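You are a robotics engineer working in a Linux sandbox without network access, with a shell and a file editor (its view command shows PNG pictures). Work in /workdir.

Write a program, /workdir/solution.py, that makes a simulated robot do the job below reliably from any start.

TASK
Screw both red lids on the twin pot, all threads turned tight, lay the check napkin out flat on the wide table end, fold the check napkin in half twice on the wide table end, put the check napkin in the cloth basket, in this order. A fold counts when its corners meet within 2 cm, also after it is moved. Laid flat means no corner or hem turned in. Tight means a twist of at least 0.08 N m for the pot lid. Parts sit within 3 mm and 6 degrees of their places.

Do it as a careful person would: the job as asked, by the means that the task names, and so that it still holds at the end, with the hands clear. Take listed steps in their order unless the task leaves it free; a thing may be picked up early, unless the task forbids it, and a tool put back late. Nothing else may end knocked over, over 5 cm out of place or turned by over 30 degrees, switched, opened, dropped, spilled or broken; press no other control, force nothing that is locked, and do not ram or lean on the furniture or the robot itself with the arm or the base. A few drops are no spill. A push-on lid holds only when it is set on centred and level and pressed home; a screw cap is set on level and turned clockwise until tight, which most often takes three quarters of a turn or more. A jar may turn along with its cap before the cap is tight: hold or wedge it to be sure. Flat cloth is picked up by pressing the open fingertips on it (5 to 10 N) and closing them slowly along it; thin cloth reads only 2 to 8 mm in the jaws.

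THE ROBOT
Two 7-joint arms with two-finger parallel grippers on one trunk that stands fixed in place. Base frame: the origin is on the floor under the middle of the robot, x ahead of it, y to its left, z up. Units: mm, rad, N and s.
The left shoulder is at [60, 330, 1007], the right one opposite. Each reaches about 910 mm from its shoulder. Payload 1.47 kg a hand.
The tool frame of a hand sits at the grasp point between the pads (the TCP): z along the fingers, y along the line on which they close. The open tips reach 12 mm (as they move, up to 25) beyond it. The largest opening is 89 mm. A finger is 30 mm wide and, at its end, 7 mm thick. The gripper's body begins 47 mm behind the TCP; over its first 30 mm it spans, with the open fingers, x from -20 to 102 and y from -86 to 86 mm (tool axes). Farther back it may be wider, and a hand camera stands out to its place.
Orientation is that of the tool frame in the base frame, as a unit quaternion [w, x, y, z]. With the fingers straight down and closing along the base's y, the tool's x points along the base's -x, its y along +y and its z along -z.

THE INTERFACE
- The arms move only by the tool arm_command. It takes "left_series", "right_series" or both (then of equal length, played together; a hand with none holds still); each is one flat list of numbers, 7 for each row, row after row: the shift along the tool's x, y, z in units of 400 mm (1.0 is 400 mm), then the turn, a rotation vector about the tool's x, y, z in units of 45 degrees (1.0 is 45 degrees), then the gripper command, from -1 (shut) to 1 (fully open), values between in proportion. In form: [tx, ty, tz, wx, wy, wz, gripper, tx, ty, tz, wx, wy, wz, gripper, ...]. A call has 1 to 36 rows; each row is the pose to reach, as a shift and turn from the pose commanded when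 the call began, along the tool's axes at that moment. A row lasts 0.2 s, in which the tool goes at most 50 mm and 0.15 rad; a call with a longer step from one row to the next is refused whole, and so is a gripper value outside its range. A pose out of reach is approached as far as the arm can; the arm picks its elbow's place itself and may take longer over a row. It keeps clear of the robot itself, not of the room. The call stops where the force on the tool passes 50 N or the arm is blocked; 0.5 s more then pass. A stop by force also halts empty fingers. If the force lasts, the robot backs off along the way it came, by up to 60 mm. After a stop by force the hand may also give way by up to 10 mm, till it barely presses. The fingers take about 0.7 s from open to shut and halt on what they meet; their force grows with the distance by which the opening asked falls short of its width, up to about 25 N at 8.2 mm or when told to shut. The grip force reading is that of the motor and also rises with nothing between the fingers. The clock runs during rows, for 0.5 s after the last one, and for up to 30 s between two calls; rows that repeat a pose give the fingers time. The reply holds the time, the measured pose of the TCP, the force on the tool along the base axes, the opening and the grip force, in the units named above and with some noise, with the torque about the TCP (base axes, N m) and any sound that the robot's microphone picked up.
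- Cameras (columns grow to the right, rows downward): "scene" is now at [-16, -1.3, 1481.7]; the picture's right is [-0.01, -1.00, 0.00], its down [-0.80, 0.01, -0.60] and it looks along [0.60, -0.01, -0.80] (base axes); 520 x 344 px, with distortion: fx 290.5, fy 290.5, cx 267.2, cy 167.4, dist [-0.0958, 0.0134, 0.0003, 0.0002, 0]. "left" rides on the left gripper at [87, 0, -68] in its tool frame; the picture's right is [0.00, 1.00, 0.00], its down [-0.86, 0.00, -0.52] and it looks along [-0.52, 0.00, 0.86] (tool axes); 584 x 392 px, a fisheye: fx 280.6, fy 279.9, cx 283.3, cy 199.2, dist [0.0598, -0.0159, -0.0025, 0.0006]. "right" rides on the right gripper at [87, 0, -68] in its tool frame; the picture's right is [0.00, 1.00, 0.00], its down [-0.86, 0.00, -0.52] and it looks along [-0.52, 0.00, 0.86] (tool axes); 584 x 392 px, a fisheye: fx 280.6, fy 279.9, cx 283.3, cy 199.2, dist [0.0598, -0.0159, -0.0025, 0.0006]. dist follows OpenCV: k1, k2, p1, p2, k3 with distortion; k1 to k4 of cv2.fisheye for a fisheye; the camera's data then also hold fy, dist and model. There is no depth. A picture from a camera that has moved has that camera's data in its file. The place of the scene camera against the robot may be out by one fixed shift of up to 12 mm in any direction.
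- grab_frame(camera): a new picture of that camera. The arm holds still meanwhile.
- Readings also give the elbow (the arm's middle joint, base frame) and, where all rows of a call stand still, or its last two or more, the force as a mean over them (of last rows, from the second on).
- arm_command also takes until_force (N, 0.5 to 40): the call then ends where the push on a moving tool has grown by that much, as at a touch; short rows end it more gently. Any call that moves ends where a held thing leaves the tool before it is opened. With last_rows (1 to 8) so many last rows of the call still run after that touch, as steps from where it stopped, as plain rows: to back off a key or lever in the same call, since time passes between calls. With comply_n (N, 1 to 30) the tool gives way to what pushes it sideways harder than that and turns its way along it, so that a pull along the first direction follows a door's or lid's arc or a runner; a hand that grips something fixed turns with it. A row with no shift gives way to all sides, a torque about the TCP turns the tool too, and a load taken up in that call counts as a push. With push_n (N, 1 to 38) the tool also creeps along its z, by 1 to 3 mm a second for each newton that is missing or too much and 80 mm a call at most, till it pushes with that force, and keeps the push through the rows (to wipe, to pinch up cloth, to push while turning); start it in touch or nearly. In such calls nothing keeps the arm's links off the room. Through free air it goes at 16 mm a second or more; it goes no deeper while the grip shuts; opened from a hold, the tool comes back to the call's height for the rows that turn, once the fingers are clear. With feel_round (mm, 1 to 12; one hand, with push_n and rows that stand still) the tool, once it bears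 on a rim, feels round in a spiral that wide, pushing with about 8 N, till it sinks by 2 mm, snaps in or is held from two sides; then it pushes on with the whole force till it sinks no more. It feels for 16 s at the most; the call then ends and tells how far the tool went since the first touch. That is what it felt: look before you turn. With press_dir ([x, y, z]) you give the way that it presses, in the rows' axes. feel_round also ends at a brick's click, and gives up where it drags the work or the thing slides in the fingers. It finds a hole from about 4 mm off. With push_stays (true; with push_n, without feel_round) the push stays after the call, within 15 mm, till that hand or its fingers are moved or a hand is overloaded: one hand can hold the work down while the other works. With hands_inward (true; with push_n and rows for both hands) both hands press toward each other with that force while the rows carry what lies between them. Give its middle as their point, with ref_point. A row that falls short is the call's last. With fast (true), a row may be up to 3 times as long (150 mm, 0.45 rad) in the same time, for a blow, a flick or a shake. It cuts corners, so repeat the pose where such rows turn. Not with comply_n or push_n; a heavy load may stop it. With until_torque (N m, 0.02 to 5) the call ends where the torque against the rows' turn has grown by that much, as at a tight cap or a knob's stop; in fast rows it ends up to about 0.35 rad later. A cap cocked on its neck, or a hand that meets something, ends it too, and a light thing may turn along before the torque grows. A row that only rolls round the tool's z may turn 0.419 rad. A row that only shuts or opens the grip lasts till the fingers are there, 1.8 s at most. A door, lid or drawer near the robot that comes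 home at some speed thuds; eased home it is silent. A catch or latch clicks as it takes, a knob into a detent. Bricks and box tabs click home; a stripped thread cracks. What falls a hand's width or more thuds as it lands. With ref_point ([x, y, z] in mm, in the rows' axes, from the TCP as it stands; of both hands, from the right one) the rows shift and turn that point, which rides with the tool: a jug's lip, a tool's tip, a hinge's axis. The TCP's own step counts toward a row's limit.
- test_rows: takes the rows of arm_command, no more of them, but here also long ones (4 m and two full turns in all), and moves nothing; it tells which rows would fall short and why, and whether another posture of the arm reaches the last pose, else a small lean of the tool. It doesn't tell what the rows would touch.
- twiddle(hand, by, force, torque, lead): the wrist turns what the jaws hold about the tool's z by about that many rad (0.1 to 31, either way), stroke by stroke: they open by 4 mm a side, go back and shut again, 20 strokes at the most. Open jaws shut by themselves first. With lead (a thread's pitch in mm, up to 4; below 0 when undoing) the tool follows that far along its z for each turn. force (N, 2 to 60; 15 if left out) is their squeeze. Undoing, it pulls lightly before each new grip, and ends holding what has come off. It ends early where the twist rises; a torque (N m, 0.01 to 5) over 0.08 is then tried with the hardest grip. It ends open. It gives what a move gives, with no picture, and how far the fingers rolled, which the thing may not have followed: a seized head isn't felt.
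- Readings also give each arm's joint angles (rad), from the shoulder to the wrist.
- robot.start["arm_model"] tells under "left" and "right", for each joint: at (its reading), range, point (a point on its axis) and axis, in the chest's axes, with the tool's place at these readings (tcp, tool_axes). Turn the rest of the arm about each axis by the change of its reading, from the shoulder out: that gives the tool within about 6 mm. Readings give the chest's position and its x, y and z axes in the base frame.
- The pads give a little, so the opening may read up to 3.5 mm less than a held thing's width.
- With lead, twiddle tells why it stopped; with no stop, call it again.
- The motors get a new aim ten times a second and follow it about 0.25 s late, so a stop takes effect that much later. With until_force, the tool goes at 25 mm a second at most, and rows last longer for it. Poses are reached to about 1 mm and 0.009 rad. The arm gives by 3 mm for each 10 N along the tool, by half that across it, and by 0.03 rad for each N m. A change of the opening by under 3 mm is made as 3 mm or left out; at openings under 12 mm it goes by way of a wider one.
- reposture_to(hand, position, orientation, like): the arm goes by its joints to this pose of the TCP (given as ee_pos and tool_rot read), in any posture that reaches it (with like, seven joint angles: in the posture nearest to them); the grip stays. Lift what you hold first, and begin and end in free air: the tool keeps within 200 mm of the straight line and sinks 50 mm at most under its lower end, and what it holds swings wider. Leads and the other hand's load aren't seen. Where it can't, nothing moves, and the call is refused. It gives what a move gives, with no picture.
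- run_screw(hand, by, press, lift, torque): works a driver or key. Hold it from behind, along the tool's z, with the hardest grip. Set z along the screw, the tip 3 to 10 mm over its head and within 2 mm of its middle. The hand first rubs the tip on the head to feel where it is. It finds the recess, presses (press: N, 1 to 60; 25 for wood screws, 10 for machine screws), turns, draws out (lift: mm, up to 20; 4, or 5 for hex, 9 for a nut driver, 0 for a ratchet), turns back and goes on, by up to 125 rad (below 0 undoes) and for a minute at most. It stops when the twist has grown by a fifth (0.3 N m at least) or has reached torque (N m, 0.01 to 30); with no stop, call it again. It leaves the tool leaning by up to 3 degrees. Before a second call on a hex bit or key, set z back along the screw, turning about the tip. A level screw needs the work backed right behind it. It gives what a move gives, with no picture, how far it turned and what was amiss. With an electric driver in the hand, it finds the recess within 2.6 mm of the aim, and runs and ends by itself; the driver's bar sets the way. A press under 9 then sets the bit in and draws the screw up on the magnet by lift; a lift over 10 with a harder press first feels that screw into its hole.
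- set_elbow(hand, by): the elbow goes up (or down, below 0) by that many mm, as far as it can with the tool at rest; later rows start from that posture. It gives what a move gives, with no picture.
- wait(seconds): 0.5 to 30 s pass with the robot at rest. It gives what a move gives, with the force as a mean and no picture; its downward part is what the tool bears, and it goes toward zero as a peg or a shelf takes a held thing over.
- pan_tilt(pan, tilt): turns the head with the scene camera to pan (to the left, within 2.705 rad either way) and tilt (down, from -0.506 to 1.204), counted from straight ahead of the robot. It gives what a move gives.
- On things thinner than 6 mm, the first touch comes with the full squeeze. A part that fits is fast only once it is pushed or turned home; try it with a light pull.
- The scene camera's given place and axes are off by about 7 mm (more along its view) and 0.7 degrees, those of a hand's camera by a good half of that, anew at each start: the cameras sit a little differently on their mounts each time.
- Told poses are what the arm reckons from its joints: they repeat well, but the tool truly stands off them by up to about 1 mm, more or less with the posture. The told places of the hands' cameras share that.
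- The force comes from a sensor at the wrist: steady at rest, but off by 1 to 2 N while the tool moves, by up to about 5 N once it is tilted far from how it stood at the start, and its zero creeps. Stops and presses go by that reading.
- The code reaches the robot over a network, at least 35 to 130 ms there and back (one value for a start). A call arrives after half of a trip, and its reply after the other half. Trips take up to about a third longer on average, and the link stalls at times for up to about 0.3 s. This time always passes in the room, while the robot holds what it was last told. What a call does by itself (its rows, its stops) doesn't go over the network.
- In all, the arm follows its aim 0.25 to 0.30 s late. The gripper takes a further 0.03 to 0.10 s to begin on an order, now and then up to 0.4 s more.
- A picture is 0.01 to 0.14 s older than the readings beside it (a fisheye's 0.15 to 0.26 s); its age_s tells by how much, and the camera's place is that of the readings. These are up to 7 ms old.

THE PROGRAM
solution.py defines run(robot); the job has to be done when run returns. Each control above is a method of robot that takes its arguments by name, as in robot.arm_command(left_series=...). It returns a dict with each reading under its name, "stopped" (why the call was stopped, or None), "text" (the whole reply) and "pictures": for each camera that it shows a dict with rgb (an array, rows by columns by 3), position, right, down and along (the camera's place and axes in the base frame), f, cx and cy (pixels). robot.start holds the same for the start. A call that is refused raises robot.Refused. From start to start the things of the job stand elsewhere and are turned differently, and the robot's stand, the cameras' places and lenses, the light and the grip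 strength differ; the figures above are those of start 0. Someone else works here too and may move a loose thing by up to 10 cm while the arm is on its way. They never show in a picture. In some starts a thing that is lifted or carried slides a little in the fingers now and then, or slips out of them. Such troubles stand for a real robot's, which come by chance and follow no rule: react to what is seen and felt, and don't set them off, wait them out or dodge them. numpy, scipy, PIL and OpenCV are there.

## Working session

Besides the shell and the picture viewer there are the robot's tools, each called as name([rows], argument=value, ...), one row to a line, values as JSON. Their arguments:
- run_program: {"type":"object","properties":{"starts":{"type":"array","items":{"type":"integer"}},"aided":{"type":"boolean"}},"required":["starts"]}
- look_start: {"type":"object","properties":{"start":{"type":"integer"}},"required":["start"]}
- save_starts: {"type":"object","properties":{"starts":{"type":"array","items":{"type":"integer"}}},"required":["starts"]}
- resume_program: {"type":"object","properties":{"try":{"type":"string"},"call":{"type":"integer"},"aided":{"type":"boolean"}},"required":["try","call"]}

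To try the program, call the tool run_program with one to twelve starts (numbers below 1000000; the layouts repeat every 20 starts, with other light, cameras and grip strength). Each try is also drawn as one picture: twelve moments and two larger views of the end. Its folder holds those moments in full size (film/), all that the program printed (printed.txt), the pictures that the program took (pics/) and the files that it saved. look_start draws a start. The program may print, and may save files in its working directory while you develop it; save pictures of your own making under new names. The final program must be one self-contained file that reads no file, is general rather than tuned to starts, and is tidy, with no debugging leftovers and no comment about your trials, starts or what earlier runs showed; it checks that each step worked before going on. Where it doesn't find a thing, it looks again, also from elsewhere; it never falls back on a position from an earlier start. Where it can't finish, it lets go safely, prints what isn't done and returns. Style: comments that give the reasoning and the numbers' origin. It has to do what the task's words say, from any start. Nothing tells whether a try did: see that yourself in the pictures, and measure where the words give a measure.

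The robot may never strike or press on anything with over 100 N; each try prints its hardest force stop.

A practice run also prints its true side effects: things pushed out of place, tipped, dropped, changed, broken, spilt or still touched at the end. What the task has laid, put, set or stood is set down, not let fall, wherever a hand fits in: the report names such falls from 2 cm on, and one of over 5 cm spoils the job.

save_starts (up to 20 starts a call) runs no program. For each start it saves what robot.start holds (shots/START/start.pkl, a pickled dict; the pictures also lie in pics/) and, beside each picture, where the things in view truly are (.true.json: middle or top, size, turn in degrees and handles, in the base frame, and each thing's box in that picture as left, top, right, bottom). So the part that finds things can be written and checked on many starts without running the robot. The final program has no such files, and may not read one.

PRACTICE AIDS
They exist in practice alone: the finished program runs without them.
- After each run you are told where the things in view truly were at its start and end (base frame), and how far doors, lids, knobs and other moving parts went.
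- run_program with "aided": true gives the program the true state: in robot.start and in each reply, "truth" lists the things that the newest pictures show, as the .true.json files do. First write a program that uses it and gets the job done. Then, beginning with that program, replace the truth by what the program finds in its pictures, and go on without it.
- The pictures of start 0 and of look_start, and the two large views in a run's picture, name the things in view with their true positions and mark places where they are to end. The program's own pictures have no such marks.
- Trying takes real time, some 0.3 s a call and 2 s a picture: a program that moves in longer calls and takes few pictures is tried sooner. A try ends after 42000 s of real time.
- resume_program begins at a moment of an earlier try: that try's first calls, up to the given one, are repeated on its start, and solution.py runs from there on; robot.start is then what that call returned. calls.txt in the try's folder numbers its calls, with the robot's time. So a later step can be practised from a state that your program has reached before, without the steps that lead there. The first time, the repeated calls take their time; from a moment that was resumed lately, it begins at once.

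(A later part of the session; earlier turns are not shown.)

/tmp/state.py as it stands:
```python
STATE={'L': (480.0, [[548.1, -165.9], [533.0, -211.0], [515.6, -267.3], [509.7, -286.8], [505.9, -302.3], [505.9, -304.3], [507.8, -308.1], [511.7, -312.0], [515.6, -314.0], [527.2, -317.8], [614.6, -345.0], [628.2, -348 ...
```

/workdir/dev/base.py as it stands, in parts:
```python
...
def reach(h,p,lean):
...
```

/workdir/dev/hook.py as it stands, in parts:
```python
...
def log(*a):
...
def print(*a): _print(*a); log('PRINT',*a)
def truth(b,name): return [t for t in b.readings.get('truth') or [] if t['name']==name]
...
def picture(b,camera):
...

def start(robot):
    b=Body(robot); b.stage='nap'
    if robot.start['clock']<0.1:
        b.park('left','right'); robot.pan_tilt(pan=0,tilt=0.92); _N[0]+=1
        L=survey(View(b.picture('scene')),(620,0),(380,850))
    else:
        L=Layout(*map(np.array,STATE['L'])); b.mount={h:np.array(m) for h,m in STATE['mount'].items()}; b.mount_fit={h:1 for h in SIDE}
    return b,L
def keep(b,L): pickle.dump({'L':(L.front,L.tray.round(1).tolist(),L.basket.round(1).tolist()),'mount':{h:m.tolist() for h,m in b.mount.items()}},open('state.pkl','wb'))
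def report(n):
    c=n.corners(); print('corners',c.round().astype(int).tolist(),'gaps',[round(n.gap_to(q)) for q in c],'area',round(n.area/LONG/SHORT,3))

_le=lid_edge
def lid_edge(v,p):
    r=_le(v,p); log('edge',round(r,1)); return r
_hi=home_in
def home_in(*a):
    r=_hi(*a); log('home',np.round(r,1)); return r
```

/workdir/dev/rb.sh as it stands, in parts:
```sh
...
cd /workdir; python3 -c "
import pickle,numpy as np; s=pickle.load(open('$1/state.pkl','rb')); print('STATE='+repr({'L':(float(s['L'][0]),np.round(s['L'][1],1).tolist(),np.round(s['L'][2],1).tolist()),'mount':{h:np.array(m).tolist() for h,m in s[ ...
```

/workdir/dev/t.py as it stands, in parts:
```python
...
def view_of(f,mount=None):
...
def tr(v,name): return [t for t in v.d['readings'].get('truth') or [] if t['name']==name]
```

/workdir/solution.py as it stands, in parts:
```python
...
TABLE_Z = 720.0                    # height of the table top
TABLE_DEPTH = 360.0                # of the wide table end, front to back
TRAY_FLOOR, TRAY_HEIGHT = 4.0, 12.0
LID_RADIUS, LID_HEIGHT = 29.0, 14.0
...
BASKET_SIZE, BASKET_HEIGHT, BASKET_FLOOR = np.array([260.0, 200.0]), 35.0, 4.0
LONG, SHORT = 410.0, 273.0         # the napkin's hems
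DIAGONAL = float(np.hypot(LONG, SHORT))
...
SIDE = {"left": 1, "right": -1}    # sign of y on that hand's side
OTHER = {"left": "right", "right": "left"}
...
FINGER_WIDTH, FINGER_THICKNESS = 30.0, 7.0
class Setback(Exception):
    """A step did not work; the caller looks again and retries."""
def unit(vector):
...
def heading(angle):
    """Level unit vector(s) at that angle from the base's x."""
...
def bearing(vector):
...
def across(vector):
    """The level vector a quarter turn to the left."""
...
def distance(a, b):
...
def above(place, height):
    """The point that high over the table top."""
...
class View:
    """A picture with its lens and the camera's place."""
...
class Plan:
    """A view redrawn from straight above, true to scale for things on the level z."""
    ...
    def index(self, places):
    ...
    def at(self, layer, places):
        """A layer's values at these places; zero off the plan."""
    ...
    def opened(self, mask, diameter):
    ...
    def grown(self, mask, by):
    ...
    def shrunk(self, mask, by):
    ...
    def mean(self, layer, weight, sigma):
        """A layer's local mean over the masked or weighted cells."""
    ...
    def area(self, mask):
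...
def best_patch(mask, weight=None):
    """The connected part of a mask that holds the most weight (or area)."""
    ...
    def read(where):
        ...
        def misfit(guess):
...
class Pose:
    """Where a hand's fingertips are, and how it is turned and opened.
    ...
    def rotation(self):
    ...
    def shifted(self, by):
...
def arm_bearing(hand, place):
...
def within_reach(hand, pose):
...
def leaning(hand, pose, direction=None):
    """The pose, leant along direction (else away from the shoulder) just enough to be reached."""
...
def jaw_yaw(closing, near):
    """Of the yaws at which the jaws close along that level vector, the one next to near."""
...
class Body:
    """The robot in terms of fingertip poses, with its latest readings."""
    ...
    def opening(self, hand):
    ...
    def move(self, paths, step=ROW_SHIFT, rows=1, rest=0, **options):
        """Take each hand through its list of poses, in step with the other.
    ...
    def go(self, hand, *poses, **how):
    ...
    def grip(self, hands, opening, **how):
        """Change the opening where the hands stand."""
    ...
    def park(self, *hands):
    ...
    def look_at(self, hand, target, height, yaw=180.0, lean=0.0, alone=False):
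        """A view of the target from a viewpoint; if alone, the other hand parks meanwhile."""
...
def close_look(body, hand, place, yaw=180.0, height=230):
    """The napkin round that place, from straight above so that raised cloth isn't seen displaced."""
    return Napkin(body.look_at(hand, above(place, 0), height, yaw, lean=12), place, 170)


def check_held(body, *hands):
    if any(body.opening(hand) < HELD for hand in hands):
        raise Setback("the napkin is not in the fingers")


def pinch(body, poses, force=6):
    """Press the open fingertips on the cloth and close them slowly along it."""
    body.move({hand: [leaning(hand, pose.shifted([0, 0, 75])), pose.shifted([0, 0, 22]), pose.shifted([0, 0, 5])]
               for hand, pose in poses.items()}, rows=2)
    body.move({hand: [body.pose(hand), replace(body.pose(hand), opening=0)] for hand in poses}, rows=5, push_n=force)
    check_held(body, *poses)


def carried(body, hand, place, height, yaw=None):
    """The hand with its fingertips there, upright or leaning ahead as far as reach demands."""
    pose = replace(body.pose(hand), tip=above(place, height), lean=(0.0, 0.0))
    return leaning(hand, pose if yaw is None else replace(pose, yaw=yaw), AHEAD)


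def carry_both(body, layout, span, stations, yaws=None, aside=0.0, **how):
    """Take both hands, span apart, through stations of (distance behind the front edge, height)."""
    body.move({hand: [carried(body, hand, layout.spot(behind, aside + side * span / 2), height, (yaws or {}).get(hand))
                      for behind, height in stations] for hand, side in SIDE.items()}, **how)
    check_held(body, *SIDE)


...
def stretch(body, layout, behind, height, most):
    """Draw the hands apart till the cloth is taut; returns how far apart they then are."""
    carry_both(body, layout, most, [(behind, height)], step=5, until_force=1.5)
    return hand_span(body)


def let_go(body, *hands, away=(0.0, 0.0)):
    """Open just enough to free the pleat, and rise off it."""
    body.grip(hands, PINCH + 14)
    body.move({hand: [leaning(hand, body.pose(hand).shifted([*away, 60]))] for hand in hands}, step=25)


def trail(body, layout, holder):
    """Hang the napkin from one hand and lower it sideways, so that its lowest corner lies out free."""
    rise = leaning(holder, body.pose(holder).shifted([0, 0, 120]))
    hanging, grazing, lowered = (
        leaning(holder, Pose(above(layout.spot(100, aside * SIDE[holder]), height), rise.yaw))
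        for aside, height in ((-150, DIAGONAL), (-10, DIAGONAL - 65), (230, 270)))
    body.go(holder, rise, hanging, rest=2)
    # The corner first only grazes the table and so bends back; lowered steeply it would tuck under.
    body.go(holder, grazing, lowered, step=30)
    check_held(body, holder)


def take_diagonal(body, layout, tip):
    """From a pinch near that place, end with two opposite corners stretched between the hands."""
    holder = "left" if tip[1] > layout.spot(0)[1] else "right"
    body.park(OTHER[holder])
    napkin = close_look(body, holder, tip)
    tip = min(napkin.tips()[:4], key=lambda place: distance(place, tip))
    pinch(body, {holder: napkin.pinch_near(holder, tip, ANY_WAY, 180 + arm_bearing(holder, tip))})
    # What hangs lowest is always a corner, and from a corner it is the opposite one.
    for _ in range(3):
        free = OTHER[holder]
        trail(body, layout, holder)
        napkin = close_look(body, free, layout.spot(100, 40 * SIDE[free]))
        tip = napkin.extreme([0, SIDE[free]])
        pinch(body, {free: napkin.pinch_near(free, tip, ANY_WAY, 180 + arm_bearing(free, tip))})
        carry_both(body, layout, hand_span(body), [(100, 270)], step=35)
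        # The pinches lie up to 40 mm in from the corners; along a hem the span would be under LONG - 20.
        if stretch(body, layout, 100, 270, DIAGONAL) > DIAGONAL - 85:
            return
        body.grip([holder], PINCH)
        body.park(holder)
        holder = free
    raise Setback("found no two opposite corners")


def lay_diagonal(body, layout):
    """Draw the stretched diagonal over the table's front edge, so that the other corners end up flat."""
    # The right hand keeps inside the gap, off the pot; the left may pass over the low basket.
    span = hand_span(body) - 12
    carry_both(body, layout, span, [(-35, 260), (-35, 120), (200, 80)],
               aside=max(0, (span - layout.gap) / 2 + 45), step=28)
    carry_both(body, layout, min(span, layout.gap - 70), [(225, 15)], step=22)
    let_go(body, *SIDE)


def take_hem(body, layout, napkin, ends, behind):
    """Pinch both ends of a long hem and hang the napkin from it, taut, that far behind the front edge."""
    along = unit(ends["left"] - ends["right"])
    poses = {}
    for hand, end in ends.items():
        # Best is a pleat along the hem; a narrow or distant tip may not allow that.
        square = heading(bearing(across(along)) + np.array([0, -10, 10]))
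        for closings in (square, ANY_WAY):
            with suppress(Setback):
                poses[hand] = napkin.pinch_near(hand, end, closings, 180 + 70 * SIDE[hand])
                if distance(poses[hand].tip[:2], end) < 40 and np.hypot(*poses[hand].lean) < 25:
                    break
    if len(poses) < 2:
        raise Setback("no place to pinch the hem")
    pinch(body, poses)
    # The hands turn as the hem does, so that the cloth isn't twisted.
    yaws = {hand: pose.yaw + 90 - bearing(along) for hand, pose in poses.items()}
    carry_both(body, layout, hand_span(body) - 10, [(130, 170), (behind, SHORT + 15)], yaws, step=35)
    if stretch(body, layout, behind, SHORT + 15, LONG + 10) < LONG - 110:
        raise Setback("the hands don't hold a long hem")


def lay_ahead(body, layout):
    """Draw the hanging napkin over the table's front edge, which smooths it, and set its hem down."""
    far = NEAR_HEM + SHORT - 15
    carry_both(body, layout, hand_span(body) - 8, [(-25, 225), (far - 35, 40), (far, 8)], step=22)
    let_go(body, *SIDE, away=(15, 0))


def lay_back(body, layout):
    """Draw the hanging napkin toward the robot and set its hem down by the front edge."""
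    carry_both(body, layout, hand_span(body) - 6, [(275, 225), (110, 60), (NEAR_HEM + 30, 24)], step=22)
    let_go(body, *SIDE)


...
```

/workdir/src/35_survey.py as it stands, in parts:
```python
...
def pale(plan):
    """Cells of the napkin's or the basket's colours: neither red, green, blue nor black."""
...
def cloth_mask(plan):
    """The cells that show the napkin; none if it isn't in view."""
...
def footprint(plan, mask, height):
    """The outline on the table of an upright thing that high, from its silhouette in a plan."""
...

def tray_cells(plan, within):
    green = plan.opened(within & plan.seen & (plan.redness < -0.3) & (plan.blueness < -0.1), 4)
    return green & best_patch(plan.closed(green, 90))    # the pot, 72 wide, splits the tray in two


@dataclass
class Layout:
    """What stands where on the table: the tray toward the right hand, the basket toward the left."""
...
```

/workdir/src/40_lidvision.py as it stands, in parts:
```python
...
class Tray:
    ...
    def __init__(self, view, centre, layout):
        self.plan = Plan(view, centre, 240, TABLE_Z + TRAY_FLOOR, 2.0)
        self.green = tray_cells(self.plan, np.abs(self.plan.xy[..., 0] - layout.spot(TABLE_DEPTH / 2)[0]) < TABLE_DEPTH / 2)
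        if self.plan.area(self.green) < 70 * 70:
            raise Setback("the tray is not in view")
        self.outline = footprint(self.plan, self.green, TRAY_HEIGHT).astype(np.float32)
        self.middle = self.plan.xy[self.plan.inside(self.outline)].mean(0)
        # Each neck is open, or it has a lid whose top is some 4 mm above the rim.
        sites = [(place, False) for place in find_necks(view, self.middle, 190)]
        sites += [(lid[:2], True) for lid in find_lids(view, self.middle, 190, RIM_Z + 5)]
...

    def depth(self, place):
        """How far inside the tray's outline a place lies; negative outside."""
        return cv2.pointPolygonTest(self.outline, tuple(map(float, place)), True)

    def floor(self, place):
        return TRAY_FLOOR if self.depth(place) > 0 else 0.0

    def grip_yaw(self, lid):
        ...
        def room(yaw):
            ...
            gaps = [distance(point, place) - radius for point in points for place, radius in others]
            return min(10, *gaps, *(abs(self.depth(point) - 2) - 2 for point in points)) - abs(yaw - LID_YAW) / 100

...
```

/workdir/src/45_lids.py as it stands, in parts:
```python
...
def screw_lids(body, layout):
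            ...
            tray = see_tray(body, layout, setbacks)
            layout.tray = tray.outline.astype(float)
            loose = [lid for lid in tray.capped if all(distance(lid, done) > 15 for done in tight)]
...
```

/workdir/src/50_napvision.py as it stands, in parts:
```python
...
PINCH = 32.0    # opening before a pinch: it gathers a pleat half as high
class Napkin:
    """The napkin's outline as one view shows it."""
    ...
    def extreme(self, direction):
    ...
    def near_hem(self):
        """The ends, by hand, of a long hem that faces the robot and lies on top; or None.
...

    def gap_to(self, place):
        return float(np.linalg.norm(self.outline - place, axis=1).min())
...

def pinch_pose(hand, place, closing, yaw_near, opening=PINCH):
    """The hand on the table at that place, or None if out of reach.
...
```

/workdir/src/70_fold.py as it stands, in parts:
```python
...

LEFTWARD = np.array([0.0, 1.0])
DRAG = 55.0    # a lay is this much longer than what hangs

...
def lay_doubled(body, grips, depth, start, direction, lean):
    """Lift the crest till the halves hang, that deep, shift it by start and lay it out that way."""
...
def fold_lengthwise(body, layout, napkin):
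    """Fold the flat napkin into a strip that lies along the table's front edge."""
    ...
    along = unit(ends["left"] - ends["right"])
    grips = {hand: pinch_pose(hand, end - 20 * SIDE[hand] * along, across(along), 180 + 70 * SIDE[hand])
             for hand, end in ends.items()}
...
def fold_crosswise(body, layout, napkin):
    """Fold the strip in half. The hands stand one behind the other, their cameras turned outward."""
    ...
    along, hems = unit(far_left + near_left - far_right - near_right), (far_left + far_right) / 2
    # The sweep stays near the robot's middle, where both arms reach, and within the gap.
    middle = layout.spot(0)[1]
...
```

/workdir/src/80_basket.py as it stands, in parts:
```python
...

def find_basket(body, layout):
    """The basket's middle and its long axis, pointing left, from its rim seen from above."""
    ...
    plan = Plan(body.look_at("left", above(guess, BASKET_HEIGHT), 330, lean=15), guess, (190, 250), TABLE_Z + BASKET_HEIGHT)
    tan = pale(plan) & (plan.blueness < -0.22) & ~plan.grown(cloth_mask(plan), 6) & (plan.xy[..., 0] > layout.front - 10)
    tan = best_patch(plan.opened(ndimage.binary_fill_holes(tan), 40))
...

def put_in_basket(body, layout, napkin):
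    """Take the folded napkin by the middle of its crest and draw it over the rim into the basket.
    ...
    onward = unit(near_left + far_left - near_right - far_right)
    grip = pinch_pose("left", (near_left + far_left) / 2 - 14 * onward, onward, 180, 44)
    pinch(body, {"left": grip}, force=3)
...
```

```bash
cd /workdir; python3 - <<'E'
s=open('src/35_survey.py').read()
a=s.index('@dataclass\nclass Layout'); 
s=s[:a]+'''def depth_in(outline, place):
    """How far inside an outline a place lies; negative outside."""
    return cv2.pointPolygonTest(np.float32(outline), tuple(map(float, place)), True)


class Layout:
    """What stands where on the table: the tray toward the right hand, the basket toward the left."""

    def __init__(self):
        self.front = None                  # x of the table's front edge
        self.tray = self.basket = None     # footprints
        self.pot = []                      # the middles of its necks

    def survey(self, view, centre, half):
        plan = Plan(view, centre, half, TABLE_Z, 2.0)
        wood = plan.opened(plan.seen & (plan.redness > 0.6), 12)
        if plan.area(wood) < 200 * 200:
            raise Setback("the table is not in view")
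        # The lower third of the columns' first wood: fingers or cloth hide the edge in some of them.
        front = float(np.percentile(plan.xy[wood.argmax(0), 0, 0][wood.any(0)], 35))
        top = plan.inside(plan.xy[wood]) & (np.abs(plan.xy[..., 0] - front - TABLE_DEPTH / 2) < TABLE_DEPTH / 2 + 15)
        green = tray_cells(plan, top)
        tan = best_patch(plan.opened(top & basket_cells(plan), 24))
        if plan.area(green) < 70 * 70 or plan.area(tan) < 100 * 100:
            raise Setback("the tray or the basket is not in view")
        self.front = front
        self.tray, self.basket = footprint(plan, green, TRAY_HEIGHT), footprint(plan, tan, BASKET_HEIGHT)

    @property
    def gap(self):
        return self.basket[:, 1].min() - self.tray[:, 1].max()

    def spot(self, behind, aside=0.0):
        """The place that far behind the front edge and to the left of the gap's middle."""
        return np.array([self.front + behind, self.tray[:, 1].max() + self.gap / 2 + aside])

    def has_room(self, pose):
        """Whether a hand can come down there: on the table, off the walls of tray and basket, off the pot."""
        def box(xs, y, z):
            return np.array([(pose.tip + pose.rotation.apply([xs[i], side * y, z]))[:2]
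                             for i, side in ((0, 1), (0, -1), (1, -1), (1, 1))])

        fingers = box((-15, 15), pose.opening / 2 + 9, 0)
        # The knuckles and the camera begin 72 mm up, a little lower than the pot's lids.
        housing = box((-22, 104), pose.opening / 2 + 44, -72)
        depths = np.array([[depth_in(outline, point) for point in fingers] for outline in (self.tray, self.basket)])
        return (fingers[:, 0].min() > self.front - 4 and ((depths.max(1) < -3) | (depths.min(1) > 14)).all()
                and all(depth_in(housing, neck) < -LID_RADIUS - 5 for neck in self.pot))
'''
s=s.replace('''def tray_cells(''','''def basket_cells(plan):
    return pale(plan) & (plan.blueness < -0.22) & ~plan.grown(cloth_mask(plan), 6)


def tray_cells(''')
open('src/35_survey.py','w').write(s)

s=open('src/40_lidvision.py').read()
s=s.replace('''    def depth(self, place):
        """How far inside the tray's outline a place lies; negative outside."""
        return cv2.pointPolygonTest(self.outline, tuple(map(float, place)), True)

''','').replace("self.depth(place)","depth_in(self.outline, place)").replace("self.depth(point)","depth_in(self.outline, point)").replace("TRAY_HEIGHT).astype(np.float32)","TRAY_HEIGHT)")
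open('src/40_lidvision.py','w').write(s)
s=open('src/45_lids.py').read()
s=s.replace("layout.tray = tray.outline.astype(float)","layout.tray, layout.pot = tray.outline, tray.open + tray.capped")
open('src/45_lids.py','w').write(s)

s=open('src/50_napvision.py').read()
a=s.index('    def gap_to'); b=s.index('def pinch_pose')
s=s[:a]+'''    def misfit(self, size):
        """How the outline differs from a full rectangle of that size (along y, along x).

        Returns by how much the two side hems and the near and far ones are too long, and how
        far the cloth stays from each corner."""
        corners = self.corners()
        sides = np.linalg.norm(corners - np.roll(corners, -1, 0), axis=1) - [*size, *size]
        return sides, np.linalg.norm(self.outline - corners[:, None], axis=2).min(1)

    def pinch_near(self, layout, hand, goal, closings):
        """The pinch nearest to goal, along one of these directions, with both fingertips wholly on cloth."""
        places = goal + np.moveaxis(np.mgrid[-70:71:2, -70:71:2], 0, -1).reshape(-1, 2)
        places = places[np.argsort(np.linalg.norm(places - goal, axis=1))]
        cloth, options = self.plan.shrunk(self.mask, 2), []
        for closing in closings:
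            pads = np.array([side * (PINCH / 2 + depth) * closing + width * across(closing) for side in (1, -1)
                             for depth in (0, FINGER_THICKNESS) for width in np.linspace(-0.5, 0.5, 5) * FINGER_WIDTH])
            fits = places[self.plan.at(cloth, places[:, None] + pads).min(1) > 0.5]
            for place in np.concatenate([fits[:20], fits[20::25]]):
                with suppress(Setback):
                    pose = pinch_pose(layout, hand, place, closing)
                    # A leaning finger holds with its corner only: 3 degrees count as a millimetre.
                    options.append((distance(place, goal) + np.hypot(*pose.lean) / 3, pose))
                    break
        if not options:
            raise Setback("no place to pinch the napkin")
        return min(options, key=lambda option: option[0])[1]


def pinch_pose(layout, hand, place, closing, opening=PINCH, yaw=None):
    """The hand on the table at that place, turned near that yaw or else with its camera to the left.

    Both fingertips must touch, so the hand may lean only about the line on which they close."""
    turn = arm_bearing(hand, place)
    outward = across(closing) * np.sign(across(closing) @ heading(turn))
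    first = jaw_yaw(closing, 225 + turn if yaw is None else yaw)
    for yaw in (first, first - 180, first + 180):
        for lean in range(0, 46, 2):
            pose = Pose(above(place, FINGER_WIDTH / 2 * np.sin(np.radians(lean))), yaw, lean * outward, opening)
            if within_reach(hand, pose):
                if 10 < yaw - turn < 350 and layout.has_room(pose):
                    return pose
                break
    raise Setback("no room or reach for a pinch")
'''
open('src/50_napvision.py','w').write(s)
E
cat > src/60_spread.py <<'E'


# ---------------------------------------------------------------- holding the napkin

AHEAD, LEFTWARD = np.array([1.0, 0.0]), np.array([0.0, 1.0])
ANY_WAY = heading(np.arange(0, 180, 15))
HELD = 0.7          # the jaws read 1.6 or more with cloth between them, and 0 without


def overview(body, layout):
    """The napkin from high over the gap, or from other sides if need be; the layout is renewed too."""
    centre = layout.spot(TABLE_DEPTH / 2 - 15)
    for hand, height, lean in (("right", 420, 20), ("left", 440, 20), ("right", 520, 28)):
        with suppress(Setback):
            view = body.look_at(hand, above(centre, 0), height, lean=lean, alone=True)
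            # A napkin that lies on the tray or in the basket may hide them; they then keep their places.
            with suppress(Setback):
                layout.survey(view, centre, (260, 560))
            return Napkin(view, centre, (250, 520))
    raise Setback("the napkin is nowhere in view")


def close_look(body, hand, place, yaw=180.0, height=230):
    """The napkin round that place, from straight above so that raised cloth isn't seen displaced."""
    return Napkin(body.look_at(hand, above(place, 0), height, yaw, lean=12), place, 170)


def check_held(body, *hands):
    if any(body.opening(hand) < HELD for hand in hands):
        raise Setback("the napkin is not in the fingers")


def touch_down(body, poses):
    """Bring the open fingertips down, ever slower, to just over the cloth."""
    body.move({hand: [leaning(hand, pose.shifted([0, 0, 90])), pose.shifted([0, 0, 22]), pose.shifted([0, 0, 5])]
               for hand, pose in poses.items()}, rows=2)


def pinch(body, poses, force=6):
    """Press the open fingertips on the cloth and close them slowly along it."""
    touch_down(body, poses)
    body.move({hand: [body.pose(hand), replace(body.pose(hand), opening=0)] for hand in poses}, rows=5, push_n=force)
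    check_held(body, *poses)


def carried(body, hand, place, height, yaw=None):
    """The hand with its fingertips there, upright or leaning ahead as far as reach demands."""
    pose = replace(body.pose(hand), tip=above(place, height), lean=(0.0, 0.0))
    return leaning(hand, pose if yaw is None else replace(pose, yaw=yaw), AHEAD)


def carry_both(body, layout, span, stations, yaws=None, aside=0.0, **how):
    """Take both hands, span apart, through stations of (distance behind the front edge, height)."""
    body.move({hand: [carried(body, hand, layout.spot(behind, aside + side * span / 2), height, (yaws or {}).get(hand))
                      for behind, height in stations] for hand, side in SIDE.items()}, **how)
    check_held(body, *SIDE)


def hand_span(body):
    return distance(body.pose("left").tip, body.pose("right").tip)


def stretch(body, layout, behind, height, most):
    """Draw the hands apart till the cloth is taut; returns how far apart they then are."""
    carry_both(body, layout, most, [(behind, height)], step=5, until_force=1.5)
    return hand_span(body)


def let_go(body, *hands, away=(0.0, 0.0)):
    """Open just enough to free the pleat, and rise off it."""
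    body.grip(hands, PINCH + 14)
    body.move({hand: [leaning(hand, body.pose(hand).shifted([*away, 60]))] for hand in hands}, step=25)


def part_hands(body, *hands):
    """Hands that stand close move sideways first, or their cameras would meet as they turn."""
    if hands and hand_span(body) < 260:
        body.move({hand: [leaning(hand, body.pose(hand).shifted([0, 260 / len(hands) * SIDE[hand], 50]))] for hand in hands})


def put_down(body, layout):
    """After a setback: lay what is held on the middle of the table, and clear the hands away."""
    holding = [hand for hand in SIDE if body.asked[hand] == 0 and body.opening(hand) >= HELD]
    empty = [hand for hand in SIDE if hand not in holding]
    if empty:
        let_go(body, *empty)
        part_hands(body, *empty)
        body.park(*empty)
    if holding:
        tips = {hand: body.pose(hand).tip for hand in holding}
        middle = np.mean(list(tips.values()), 0)
        narrow = min(1.0, (layout.gap - 160) / hand_span(body))
        body.move({hand: [carried(body, hand, layout.spot(170) + narrow * (tip - middle)[:2], height)
                          for height in (max(middle[2] - TABLE_Z, 70), 20)] for hand, tip in tips.items()}, step=25)
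        let_go(body, *holding)
        part_hands(body, *holding)


# ---------------------------------------------------------------- spreading the napkin

NEAR_HEM = 25.0     # where the spread napkin begins, behind the table's front edge


def trail(body, layout, holder):
    """Hang the napkin from one hand and lower it sideways, so that its lowest corner lies out free."""
    rise = leaning(holder, body.pose(holder).shifted([0, 0, 120]))
    hanging, grazing, lowered = (
        leaning(holder, Pose(above(layout.spot(100, aside * SIDE[holder]), height), rise.yaw))
        for aside, height in ((-150, DIAGONAL), (-10, DIAGONAL - 65), (230, 270)))
    body.go(holder, rise, hanging, rest=2)
    # The corner first only grazes the table and so bends back; lowered steeply it would tuck under.
    body.go(holder, grazing, lowered, step=30)
    check_held(body, holder)


def take_diagonal(body, layout, tip):
    """From a pinch near that place, end with two opposite corners stretched between the hands."""
    holder = "left" if tip[1] > layout.spot(0)[1] else "right"
    body.park(OTHER[holder])
    napkin = close_look(body, holder, tip)
    tip = min(napkin.tips()[:4], key=lambda place: distance(place, tip))
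    pinch(body, {holder: napkin.pinch_near(layout, holder, tip, ANY_WAY)})
    # What hangs lowest is always a corner, and from a corner it is the opposite one.
    for _ in range(3):
        free = OTHER[holder]
        trail(body, layout, holder)
        napkin = close_look(body, free, layout.spot(100, 40 * SIDE[free]))
        pinch(body, {free: napkin.pinch_near(layout, free, napkin.extreme([0, SIDE[free]]), ANY_WAY)})
        carry_both(body, layout, hand_span(body), [(100, 270)], step=35)
        # The pinches lie up to 40 mm in from the corners; along a hem the span would be under LONG - 20.
        if stretch(body, layout, 100, 270, DIAGONAL) > DIAGONAL - 85:
            return
        body.grip([holder], PINCH)
        body.park(holder)
        holder = free
    raise Setback("found no two opposite corners")


def lay_diagonal(body, layout):
    """Draw the stretched diagonal over the table's front edge, so that the other corners end up flat."""
    # The right hand keeps inside the gap, off the pot; the left may pass over the low basket.
    span = hand_span(body) - 12
    carry_both(body, layout, span, [(-35, 260), (-35, 120), (200, 80)],
               aside=max(0, (span - layout.gap) / 2 + 45), step=28)
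    carry_both(body, layout, min(span, layout.gap - 70), [(225, 15)], step=22)
    let_go(body, *SIDE)


def take_hem(body, layout, napkin, ends, behind):
    """Pinch both ends of a long hem and hang the napkin from it, taut, that far behind the front edge."""
    along = unit(ends["left"] - ends["right"])
    poses = {}
    for hand, end in ends.items():
        # Best is a pleat along the hem; a narrow or distant tip may not allow that.
        square = heading(bearing(across(along)) + np.array([0, -10, 10]))
        for closings in (square, ANY_WAY):
            with suppress(Setback):
                poses[hand] = napkin.pinch_near(layout, hand, end, closings)
                if distance(poses[hand].tip[:2], end) < 40 and np.hypot(*poses[hand].lean) < 25:
                    break
    if len(poses) < 2:
        raise Setback("no place to pinch the hem")
    pinch(body, poses)
    # The hands turn as the hem does, so that the cloth isn't twisted.
    yaws = {hand: pose.yaw + 90 - bearing(along) for hand, pose in poses.items()}
    carry_both(body, layout, hand_span(body) - 10, [(130, 170), (behind, SHORT + 15)], yaws, step=35)
    if stretch(body, layout, behind, SHORT + 15, LONG + 10) < LONG - 110:
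        raise Setback("the hands don't hold a long hem")


def lay_ahead(body, layout):
    """Draw the hanging napkin over the table's front edge, which smooths it, and set its hem down."""
    far = NEAR_HEM + SHORT - 15
    carry_both(body, layout, hand_span(body) - 8, [(-25, 225), (far - 35, 40), (far, 8)], step=22)
    let_go(body, *SIDE, away=(15, 0))


def lay_back(body, layout):
    """Draw the hanging napkin toward the robot and set its hem down by the front edge."""
    carry_both(body, layout, hand_span(body) - 6, [(245, 225), (80, 60), (NEAR_HEM, 24)], step=22)
    let_go(body, *SIDE)


def draw_out(body, layout, napkin, by):
    """Press near the far corners and slide them ahead; the pull undoes what the pinches left."""
    far_right, far_left = napkin.corners()[2:]
    along = unit(far_left - far_right)
    shift = np.array([*-by * across(along), 0])
    ends = {hand: pinch_pose(layout, hand, corner - 70 * SIDE[hand] * along + 24 * across(along) + shift[:2], along, yaw=180)
            for hand, corner in (("left", far_left), ("right", far_right))}
    touch_down(body, {hand: end.shifted(-shift) for hand, end in ends.items()})
    body.move({hand: [body.pose(hand), body.pose(hand).shifted(shift)] for hand in SIDE}, rows=4, step=8, push_n=4)
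    body.move({hand: [leaning(hand, body.pose(hand).shifted([0, 0, 50]))] for hand in SIDE}, step=25)


def is_flat(napkin):
    """A hem turned in is a strip of 20 mm or more, and a corner turned in leaves a gap of 15."""
    sides, gaps = napkin.misfit((LONG, SHORT))
    return napkin.area > 0.97 * LONG * SHORT and np.abs(sides).max() < 12 and gaps.max() < 11


def spread(body, layout):
    """Work from any heap toward a flat napkin, each step chosen by how it lies; returns its view.

    Two opposite corners bring a long hem to the top. Laid ahead from that hem, the napkin shows
    its other long hem, clean; laid back from that one, it lacks only a pull."""
    last = None
    for attempt in range(16):
        try:
            napkin = overview(body, layout)
            if is_flat(napkin):
                return napkin
            ends, share = napkin.near_hem(), napkin.area / (LONG * SHORT)
            before, last = last, None
            if before is lay_back and share > 0.8:
                draw_out(body, layout, napkin, min(50, SHORT + 15 - napkin.misfit((0, 0))[0][1::2].min()))
            elif ends:
                step = lay_back if share > 0.68 else lay_ahead
                take_hem(body, layout, napkin, ends, 290 if step is lay_back else 0)
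                step(body, layout)
                last = step
            else:
                take_diagonal(body, layout, napkin.tips()[attempt % 2])
                lay_diagonal(body, layout)
        except Setback as setback:
            print("spreading:", setback)
            put_down(body, layout)
    raise Setback("the napkin doesn't come to lie flat")
E
python3 - <<'E'
s=open('src/70_fold.py').read()
s=s.replace('LEFTWARD = np.array([0.0, 1.0])\n','')
s=s.replace('pinch_pose(hand, end - 20 * SIDE[hand] * along, across(along), 180 + 70 * SIDE[hand])','pinch_pose(layout, hand, end - 22 * SIDE[hand] * along, across(along))')
a=s.index('    # The sweep stays near')
s=s[:a]+'''    # The sweep stays within the gap and near the robot's middle, where both arms reach.
    middle = layout.spot(0)[1]
    start = np.clip(-130, middle - 175, middle - 95)
    far = "left" if start > -140 else "right"
    near = OTHER[far]
    # A wider, lighter pinch takes the lower layer along too. The near hand leans out of the way.
    grips = {far: pinch_pose(layout, far, hems + 17 * across(along), along, 42, yaw=180),
             near: Pose(above(hems + (SHORT / 2 - 15) * across(along), 3), jaw_yaw(along, 180 - 180 * SIDE[near]),
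                        -12 * across(along), 42)}
    body.move({hand: [leaning(hand, pose.shifted([0, 150 * SIDE[hand], 130]))] for hand, pose in grips.items()})
    pinch(body, grips, force=4)
    lay_doubled(body, grips, LONG / 2, (start - hems[1]) * LEFTWARD, along, 0)
    part_hands(body, *SIDE)
'''
open('src/70_fold.py','w').write(s)
s=open('src/80_basket.py').read()
s=s.replace("tan = pale(plan) & (plan.blueness < -0.22) & ~plan.grown(cloth_mask(plan), 6) &","tan = basket_cells(plan) &")
s=s.replace('pinch_pose("left", (near_left + far_left) / 2 - 14 * onward, onward, 180, 44)','pinch_pose(layout, "left", (near_left + far_left) / 2 - 14 * onward, onward, 44, yaw=180)')
s=s.replace('''def put_in_basket''','''def make_room(body, layout):
    """Draw the basket aside by its far wall if the gap is too narrow for the spread napkin."""
    by = min(LONG + 45 - layout.gap, 40)    # the basket may be 50 mm out of place
    if by > 10:
        middle, axis = find_basket(body, layout)
        wall = middle + (BASKET_SIZE[0] / 2 - WALL_AND_FINGER) * axis
        inside = Pose(above(wall - 15 * axis, 18), jaw_yaw(axis, 180))
        body.go("left", inside.shifted([0, 0, 60]), inside, step=25)
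        pulled = replace(inside, tip=above(wall + by * LEFTWARD, 18))
        body.go("left", pulled, step=6)
        body.go("left", pulled.shifted([0, -10, 0]), pulled.shifted([0, -10, 70]), step=25)


def put_in_basket''')
s=s.replace('''def find_basket''','''WALL_AND_FINGER = 16.0    # from the outside of the basket's rim to the middle of shut fingers at its wall


def find_basket''',1)
open('src/80_basket.py','w').write(s)

s=open('dev/hook.py').read()
a=s.index('def start(robot)'); b=s.index('_le=lid_edge')
s=s[:a]+'''def start(robot):
    b=Body(robot); b.stage='nap'; L=Layout()
    if robot.start['clock']<0.1:
        b.park('left','right'); robot.pan_tilt(pan=0,tilt=0.92); _N[0]+=1
        L.survey(View(b.picture('scene')),(620,0),(380,850))
        for p in truth(b,'twin pot'): L.pot=[np.array(p['centre'][:2])+s*41*heading(p['yaw']) for s in (1,-1)]
    else:
        L.front,L.tray,L.basket,*pot=map(np.array,STATE['L']); L.pot=list(pot[0]) if pot else []
        b.mount={h:np.array(m) for h,m in STATE['mount'].items()}; b.mount_fit={h:1 for h in SIDE}
    return b,L
def keep(b,L): pickle.dump({'L':(L.front,L.tray.round(1).tolist(),L.basket.round(1).tolist(),np.round(L.pot,1).tolist()),'mount':{h:m.tolist() for h,m in b.mount.items()}},open('state.pkl','wb'))
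def report(n):
    s,g=n.misfit((0,0)); log('SEEN',n.corners().round().astype(int).tolist(),'sides',s.round().astype(int).tolist(),'gaps',g.round().astype(int).tolist(),'area',round(n.area/LONG/SHORT,3))
_ov=overview
def overview(b,L):
    n=_ov(b,L); keep(b,L); log('gap',round(L.gap),L.spot(0).round()); report(n); return n
def _named(f):
    def g(*a,**k):
        log('>>',f.__name__); return f(*a,**k)
    return g
for _k in 'take_diagonal lay_diagonal take_hem lay_ahead lay_back draw_out put_down fold_lengthwise fold_crosswise put_in_basket make_room'.split(): globals()[_k]=_named(globals()[_k])
def spreadof(b):
    t=truth(b,'check napkin')
    if t:
        c=np.array(t[0]['own_corners']); return np.linalg.norm(c[:,None]-c,axis=2).round(1)[np.triu_indices(4,1)].tolist()
'''+s[b:]
open('dev/hook.py','w').write(s)
s=open('dev/rb.sh').read()
s=s.replace("np.round(s['L'][1],1).tolist(),np.round(s['L'][2],1).tolist())","*[np.round(x,1).tolist() for x in s['L'][1:]])")
open('dev/rb.sh','w').write(s)
E
cat > dev/c1.py <<'E'
def run(robot):
    b,L=start(robot)
    try:
        overview(b,L); make_room(b,L)
        n=spread(b,L); print('flat',b.readings['clock'],truth(b,'check napkin')[0]['lies_open'])
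        fold_lengthwise(b,L,n); n=overview(b,L); print('fold1',spreadof(b))
        fold_crosswise(b,L,n); n=overview(b,L); print('fold2',spreadof(b)); b.park('right')
        put_in_basket(b,L,n); b.look_at('left',above(L.basket.mean(0),0),300,lean=15); print('basket',spreadof(b))
    except Setback as e: print('SETBACK',e)
    print(b.readings['clock'],round(_time.time()-_T0))
E
sed -i 's/for attempt in range(16):/for attempt in range(8):/' src/60_spread.py
dev/build.sh dev/hook.py dev/c1.py; python3 -m pyflakes solution.py 2>/dev/null | head
```

```text
(no output)
```

```bash
cd /workdir; cat > /tmp/a.py <<'E'
exec(open('/workdir/dev/t.py').read())
for f in 'runs/014_start5/v005_right.pkl runs/014_start5/v034_right.pkl runs/014_start9/v034_right.pkl runs/016_start9/v010_right.pkl runs/018_start9/v006_right.pkl runs/018_start9/v016_right.pkl runs/029_start9/v015_right.pkl'.split():
    v=view_of(f); t0=time.time(); c=(v.place[0]+(20 if 0 else 0),v.place[1]); tb=tr(v,'wide table end')[0]['top']; c=np.array([tb[0]-15,v.place[1]])
    L=Layout(); L.survey(v,c,(260,560)); n=Napkin(v,c,(250,520)); t1=time.time()-t0
    e=n.near_hem()
    print(f[5:],round(L.gap),L.spot(0).round(),round(n.area/LONG/SHORT,2),n.misfit((LONG,SHORT)),is_flat(n),e,round(t1,2))
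    if e:
        t0=time.time(); p=n.pinch_near(L,'right',e['right'],ANY_WAY); print(p,time.time()-t0)
E
python3 /tmp/a.py
```

```text
014_start5/v005_right.pkl 454 [380.  72.] 0.31 (array([-244.43, -121.34, -186.34,  -76.29]), array([ 6.74,  0.49, 19.36, 40.78])) False None 0.35
014_start5/v034_right.pkl 452 [380.  71.] 0.4 (array([  65.47,   48.73, -330.19,  -68.46]), array([ 2.52, 12.44,  7.53,  1.12])) False None 0.29
014_start9/v034_right.pkl 514 [480.  97.] 0.74 (array([-47.96, -84.44, -77.21,   2.  ]), array([30.  , 10.68,  5.94,  8.71])) False {'left': array([530. , 305.3]), 'right': array([591. , -93.7])} 0.29
Pose(tip=array([607. , -67.7, 720. ]), yaw=300.0, lean=array([ 0., -0.]), opening=32.0) 0.11221003532409668
016_start9/v010_right.pkl 512 [480.  97.] 0.9 (array([  3.73, -28.77,  -0.47, -27.16]), array([9.49, 6.9 , 3.57, 1.96])) False {'left': array([530.  , 306.39]), 'right': array([ 529.  , -115.61])} 0.27
Pose(tip=array([553.  , -89.61, 720.  ]), yaw=270.0, lean=array([-0.,  0.]), opening=32.0) 0.11575579643249512
018_start9/v006_right.pkl 510 [480.  97.] 1.01 (array([ 3.07,  1.39, -0.94,  1.88]), array([8.43, 1.08, 4.68, 2.35])) True {'left': array([546.  , 301.55]), 'right': array([ 537.  , -108.45])} 0.27
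Pose(tip=array([561.  , -90.45, 720.  ]), yaw=270.0, lean=array([-0.,  0.]), opening=32.0) 0.11365294456481934
018_start9/v016_right.pkl 516 [480.  99.] 0.52 (array([   8.95, -135.67,    5.65, -134.31]), array([2.91, 5.21, 3.85, 4.91])) False {'left': array([522.  , 306.64]), 'right': array([521.  , -68.36])} 0.26
Pose(tip=array([541.  , -66.36, 720.  ]), yaw=180.0, lean=array([ 0., -0.]), opening=32.0) 0.11326956748962402
029_start9/v015_right.pkl 508 [480.  96.] 0.27 (array([-199.4 , -131.83, -199.77, -132.62]), array([4.46, 3.16, 5.36, 4.22])) False None 0.27
```

run_program(starts=[45,42,41], aided=true)

```text
start 45: the program ran to its end; ended at 336 s after 120 calls; force stops 0; side effects: none; picture: runs/034_start45/film.png
truly, at the start (base frame, mm): twin pot middle [594.0, -239.0, 759.0], turned -90.0 degrees; pot lid middle [489.0, -194.0, 731.0], turned -90.0 degrees; pot lid middle [489.0, -284.0, 731.0], turned -90.0 degrees; check napkin middle [581.0, 70.0, 739.0], its own corners [[518.0, 124.0, 724.0], [560.0, -10.0, 731.0], [533.0, -41.0, 738.0], [625.0, 144.0, 721.0]], 30% lying open; wide table end top [565.0, 50.0, 720.0], turned 90.0 degrees; cloth basket top [500.0, 425.0, 724.0], turned -94.0 degrees; pot tray middle [539.0, -239.0, 726.0], turned -90.0 degrees; cloth basket middle [500.0, 425.0, 737.0], turned -94.0 degrees
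truly, at the end (base frame, mm): twin pot middle [594.0, -239.0, 759.0], turned -90.0 degrees; pot lid middle [489.0, -194.0, 731.0], turned -90.0 degrees; pot lid middle [489.0, -284.0, 731.0], turned -90.0 degrees; check napkin middle [477.0, 86.0, 722.0], its own corners [[541.0, 291.0, 721.0], [540.0, -122.0, 721.0], [539.0, -118.0, 723.0], [525.0, 286.0, 731.0]], 50% lying open; wide table end top [565.0, 50.0, 720.0], turned 90.0 degrees; cloth basket middle [495.0, 436.0, 737.0], turned -93.0 degrees; pot tray middle [539.0, -239.0, 726.0], turned -90.0 degrees; pastry brush middle [695.0, 590.0, 726.0], turned -94.0 degrees
spreading: found no two opposite corners
spreading: the napkin is not in the fingers
flat 305.0 0.97
SETBACK the napkin is nowhere in view
335.7 1802

start 42: the program ran to its end; ended at 591 s after 211 calls; force stops 0; side effects: cloth basket was pushed out of place; picture: runs/034_start42/film.png
truly, at the start (base frame, mm): twin pot middle [538.0, -239.0, 759.0], turned -95.0 degrees; pot lid middle [438.0, -185.0, 731.0], turned -95.0 degrees; pot lid middle [429.0, -274.0, 731.0], turned -95.0 degrees; check napkin middle [531.0, 70.0, 739.0], its own corners [[468.0, 124.0, 724.0], [510.0, -10.0, 731.0], [483.0, -41.0, 738.0], [575.0, 144.0, 721.0]], 30% lying open; wide table end top [515.0, 50.0, 720.0], turned 90.0 degrees; cloth basket top [478.0, 393.0, 724.0], turned -101.0 degrees; cloth basket middle [478.0, 393.0, 737.0], turned -101.0 degrees; pot tray middle [483.0, -234.0, 726.0], turned -95.0 degrees; pastry brush middle [645.0, 590.0, 726.0], turned -94.0 degrees
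truly, at the end (base frame, mm): twin pot middle [538.0, -239.0, 759.0], turned -95.0 degrees; pot lid middle [438.0, -185.0, 731.0], turned -95.0 degrees; pot lid middle [429.0, -274.0, 731.0], turned -95.0 degrees; check napkin middle [518.0, 87.0, 722.0], its own corners [[392.0, 297.0, 725.0], [393.0, -107.0, 726.0], [605.0, -122.0, 724.0], [586.0, 270.0, 732.0]], 86% lying open; wide table end top [515.0, 50.0, 720.0], turned 90.0 degrees; cloth basket top [483.0, 444.0, 724.0], turned -99.0 degrees; pot tray middle [483.0, -234.0, 726.0], turned -95.0 degrees; cloth basket middle [483.0, 444.0, 737.0], turned -99.0 degrees; ribbed bowl middle [870.0, 329.0, 761.0], turned 90.0 degrees; wide bowl middle [862.0, 173.0, 761.0], turned 90.0 degrees; pastry wrapper middle [862.0, 164.0, 730.0], its own corners [[891.0, 154.0, 732.0], [875.0, 190.0, 728.0], [836.0, 177.0, 726.0], [853.0, 134.0, 730.0]], 100% lying open; square plate middle [880.0, -51.0, 738.0], turned 90.0 degrees; pastry wrapper middle [883.0, 160.0, 731.0], its own corners [[910.0, 141.0, 742.0], [896.0, 185.0, 729.0], [855.0, 177.0, 728.0], [866.0, 139.0, 730.0]], 100% lying open; pastry wrapper middle [898.0, 188.0, 730.0], its own corners [[917.0, 168.0, 740.0], [908.0, 211.0, 747.0], [881.0, 207.0, 724.0], [881.0, 162.0, 724.0]], 93% lying open; peanut roll middle [914.0, -15.0, 729.0], turned 123.0 degrees; peanut roll middle [921.0, -4.0, 729.0], turned 123.0 degrees
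spreading: found no two opposite corners
spreading: stopped in row 3 (right hand): the held thing left the tool; the commanded pose is now the measured one
spreading: stopped in row 6 (left hand): the held thing left the tool; the commanded pose is now the measured one
spreading: the napkin is not in view
spreading: stopped in row 3 (right hand): the held thing left the tool; the commanded pose is now the measured one
SETBACK the napkin doesn't come to lie flat
591.4 3642

start 41: the program ran to its end; ended at 296 s after 92 calls; force stops 0; side effects: none; picture: runs/034_start41/film.png
truly, at the start (base frame, mm): twin pot middle [733.0, -419.0, 759.0], turned -90.0 degrees; pot lid middle [627.0, -375.0, 731.0], turned -90.0 degrees; pot lid middle [628.0, -465.0, 731.0], turned -90.0 degrees; check napkin middle [731.0, -79.0, 739.0], its own corners [[668.0, -26.0, 724.0], [710.0, -160.0, 731.0], [683.0, -190.0, 738.0], [775.0, -6.0, 721.0]], 30% lying open; wide table end top [715.0, -100.0, 720.0], turned 90.0 degrees; cloth basket top [667.0, 238.0, 724.0], turned -89.0 degrees; cloth basket middle [667.0, 238.0, 737.0], turned -89.0 degrees
truly, at the end (base frame, mm): twin pot middle [733.0, -419.0, 759.0], turned -90.0 degrees; pot lid middle [627.0, -375.0, 731.0], turned -90.0 degrees; pot lid middle [628.0, -465.0, 731.0], turned -90.0 degrees; check napkin middle [647.0, -123.0, 734.0], its own corners [[691.0, -173.0, 721.0], [719.0, -131.0, 735.0], [781.0, -115.0, 729.0], [567.0, -79.0, 725.0]], 25% lying open; wide table end top [715.0, -100.0, 720.0], turned 90.0 degrees; cloth basket top [669.0, 238.0, 724.0], turned -89.0 degrees; pot tray middle [678.0, -420.0, 726.0], turned -90.0 degrees; cloth basket middle [669.0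, 238.0, 737.0], turned -89.0 degrees; wide bowl middle [1062.0, 24.0, 761.0], turned 90.0 degrees; square plate middle [1080.0, -201.0, 738.0], turned 90.0 degrees; peanut roll middle [1114.0, -164.0, 729.0], turned 123.0 degrees; peanut roll middle [1121.0, -154.0, 729.0], turned 123.0 degrees; peanut roll middle [1130.0, -147.0, 729.0], turned 123.0 degrees
spreading: no room or reach for a pinch
spreading: stopped in row 4 (left hand): the held thing left the tool; the commanded pose is now the measured one
SETBACK the napkin doesn't come to lie flat
296.2 1431
```

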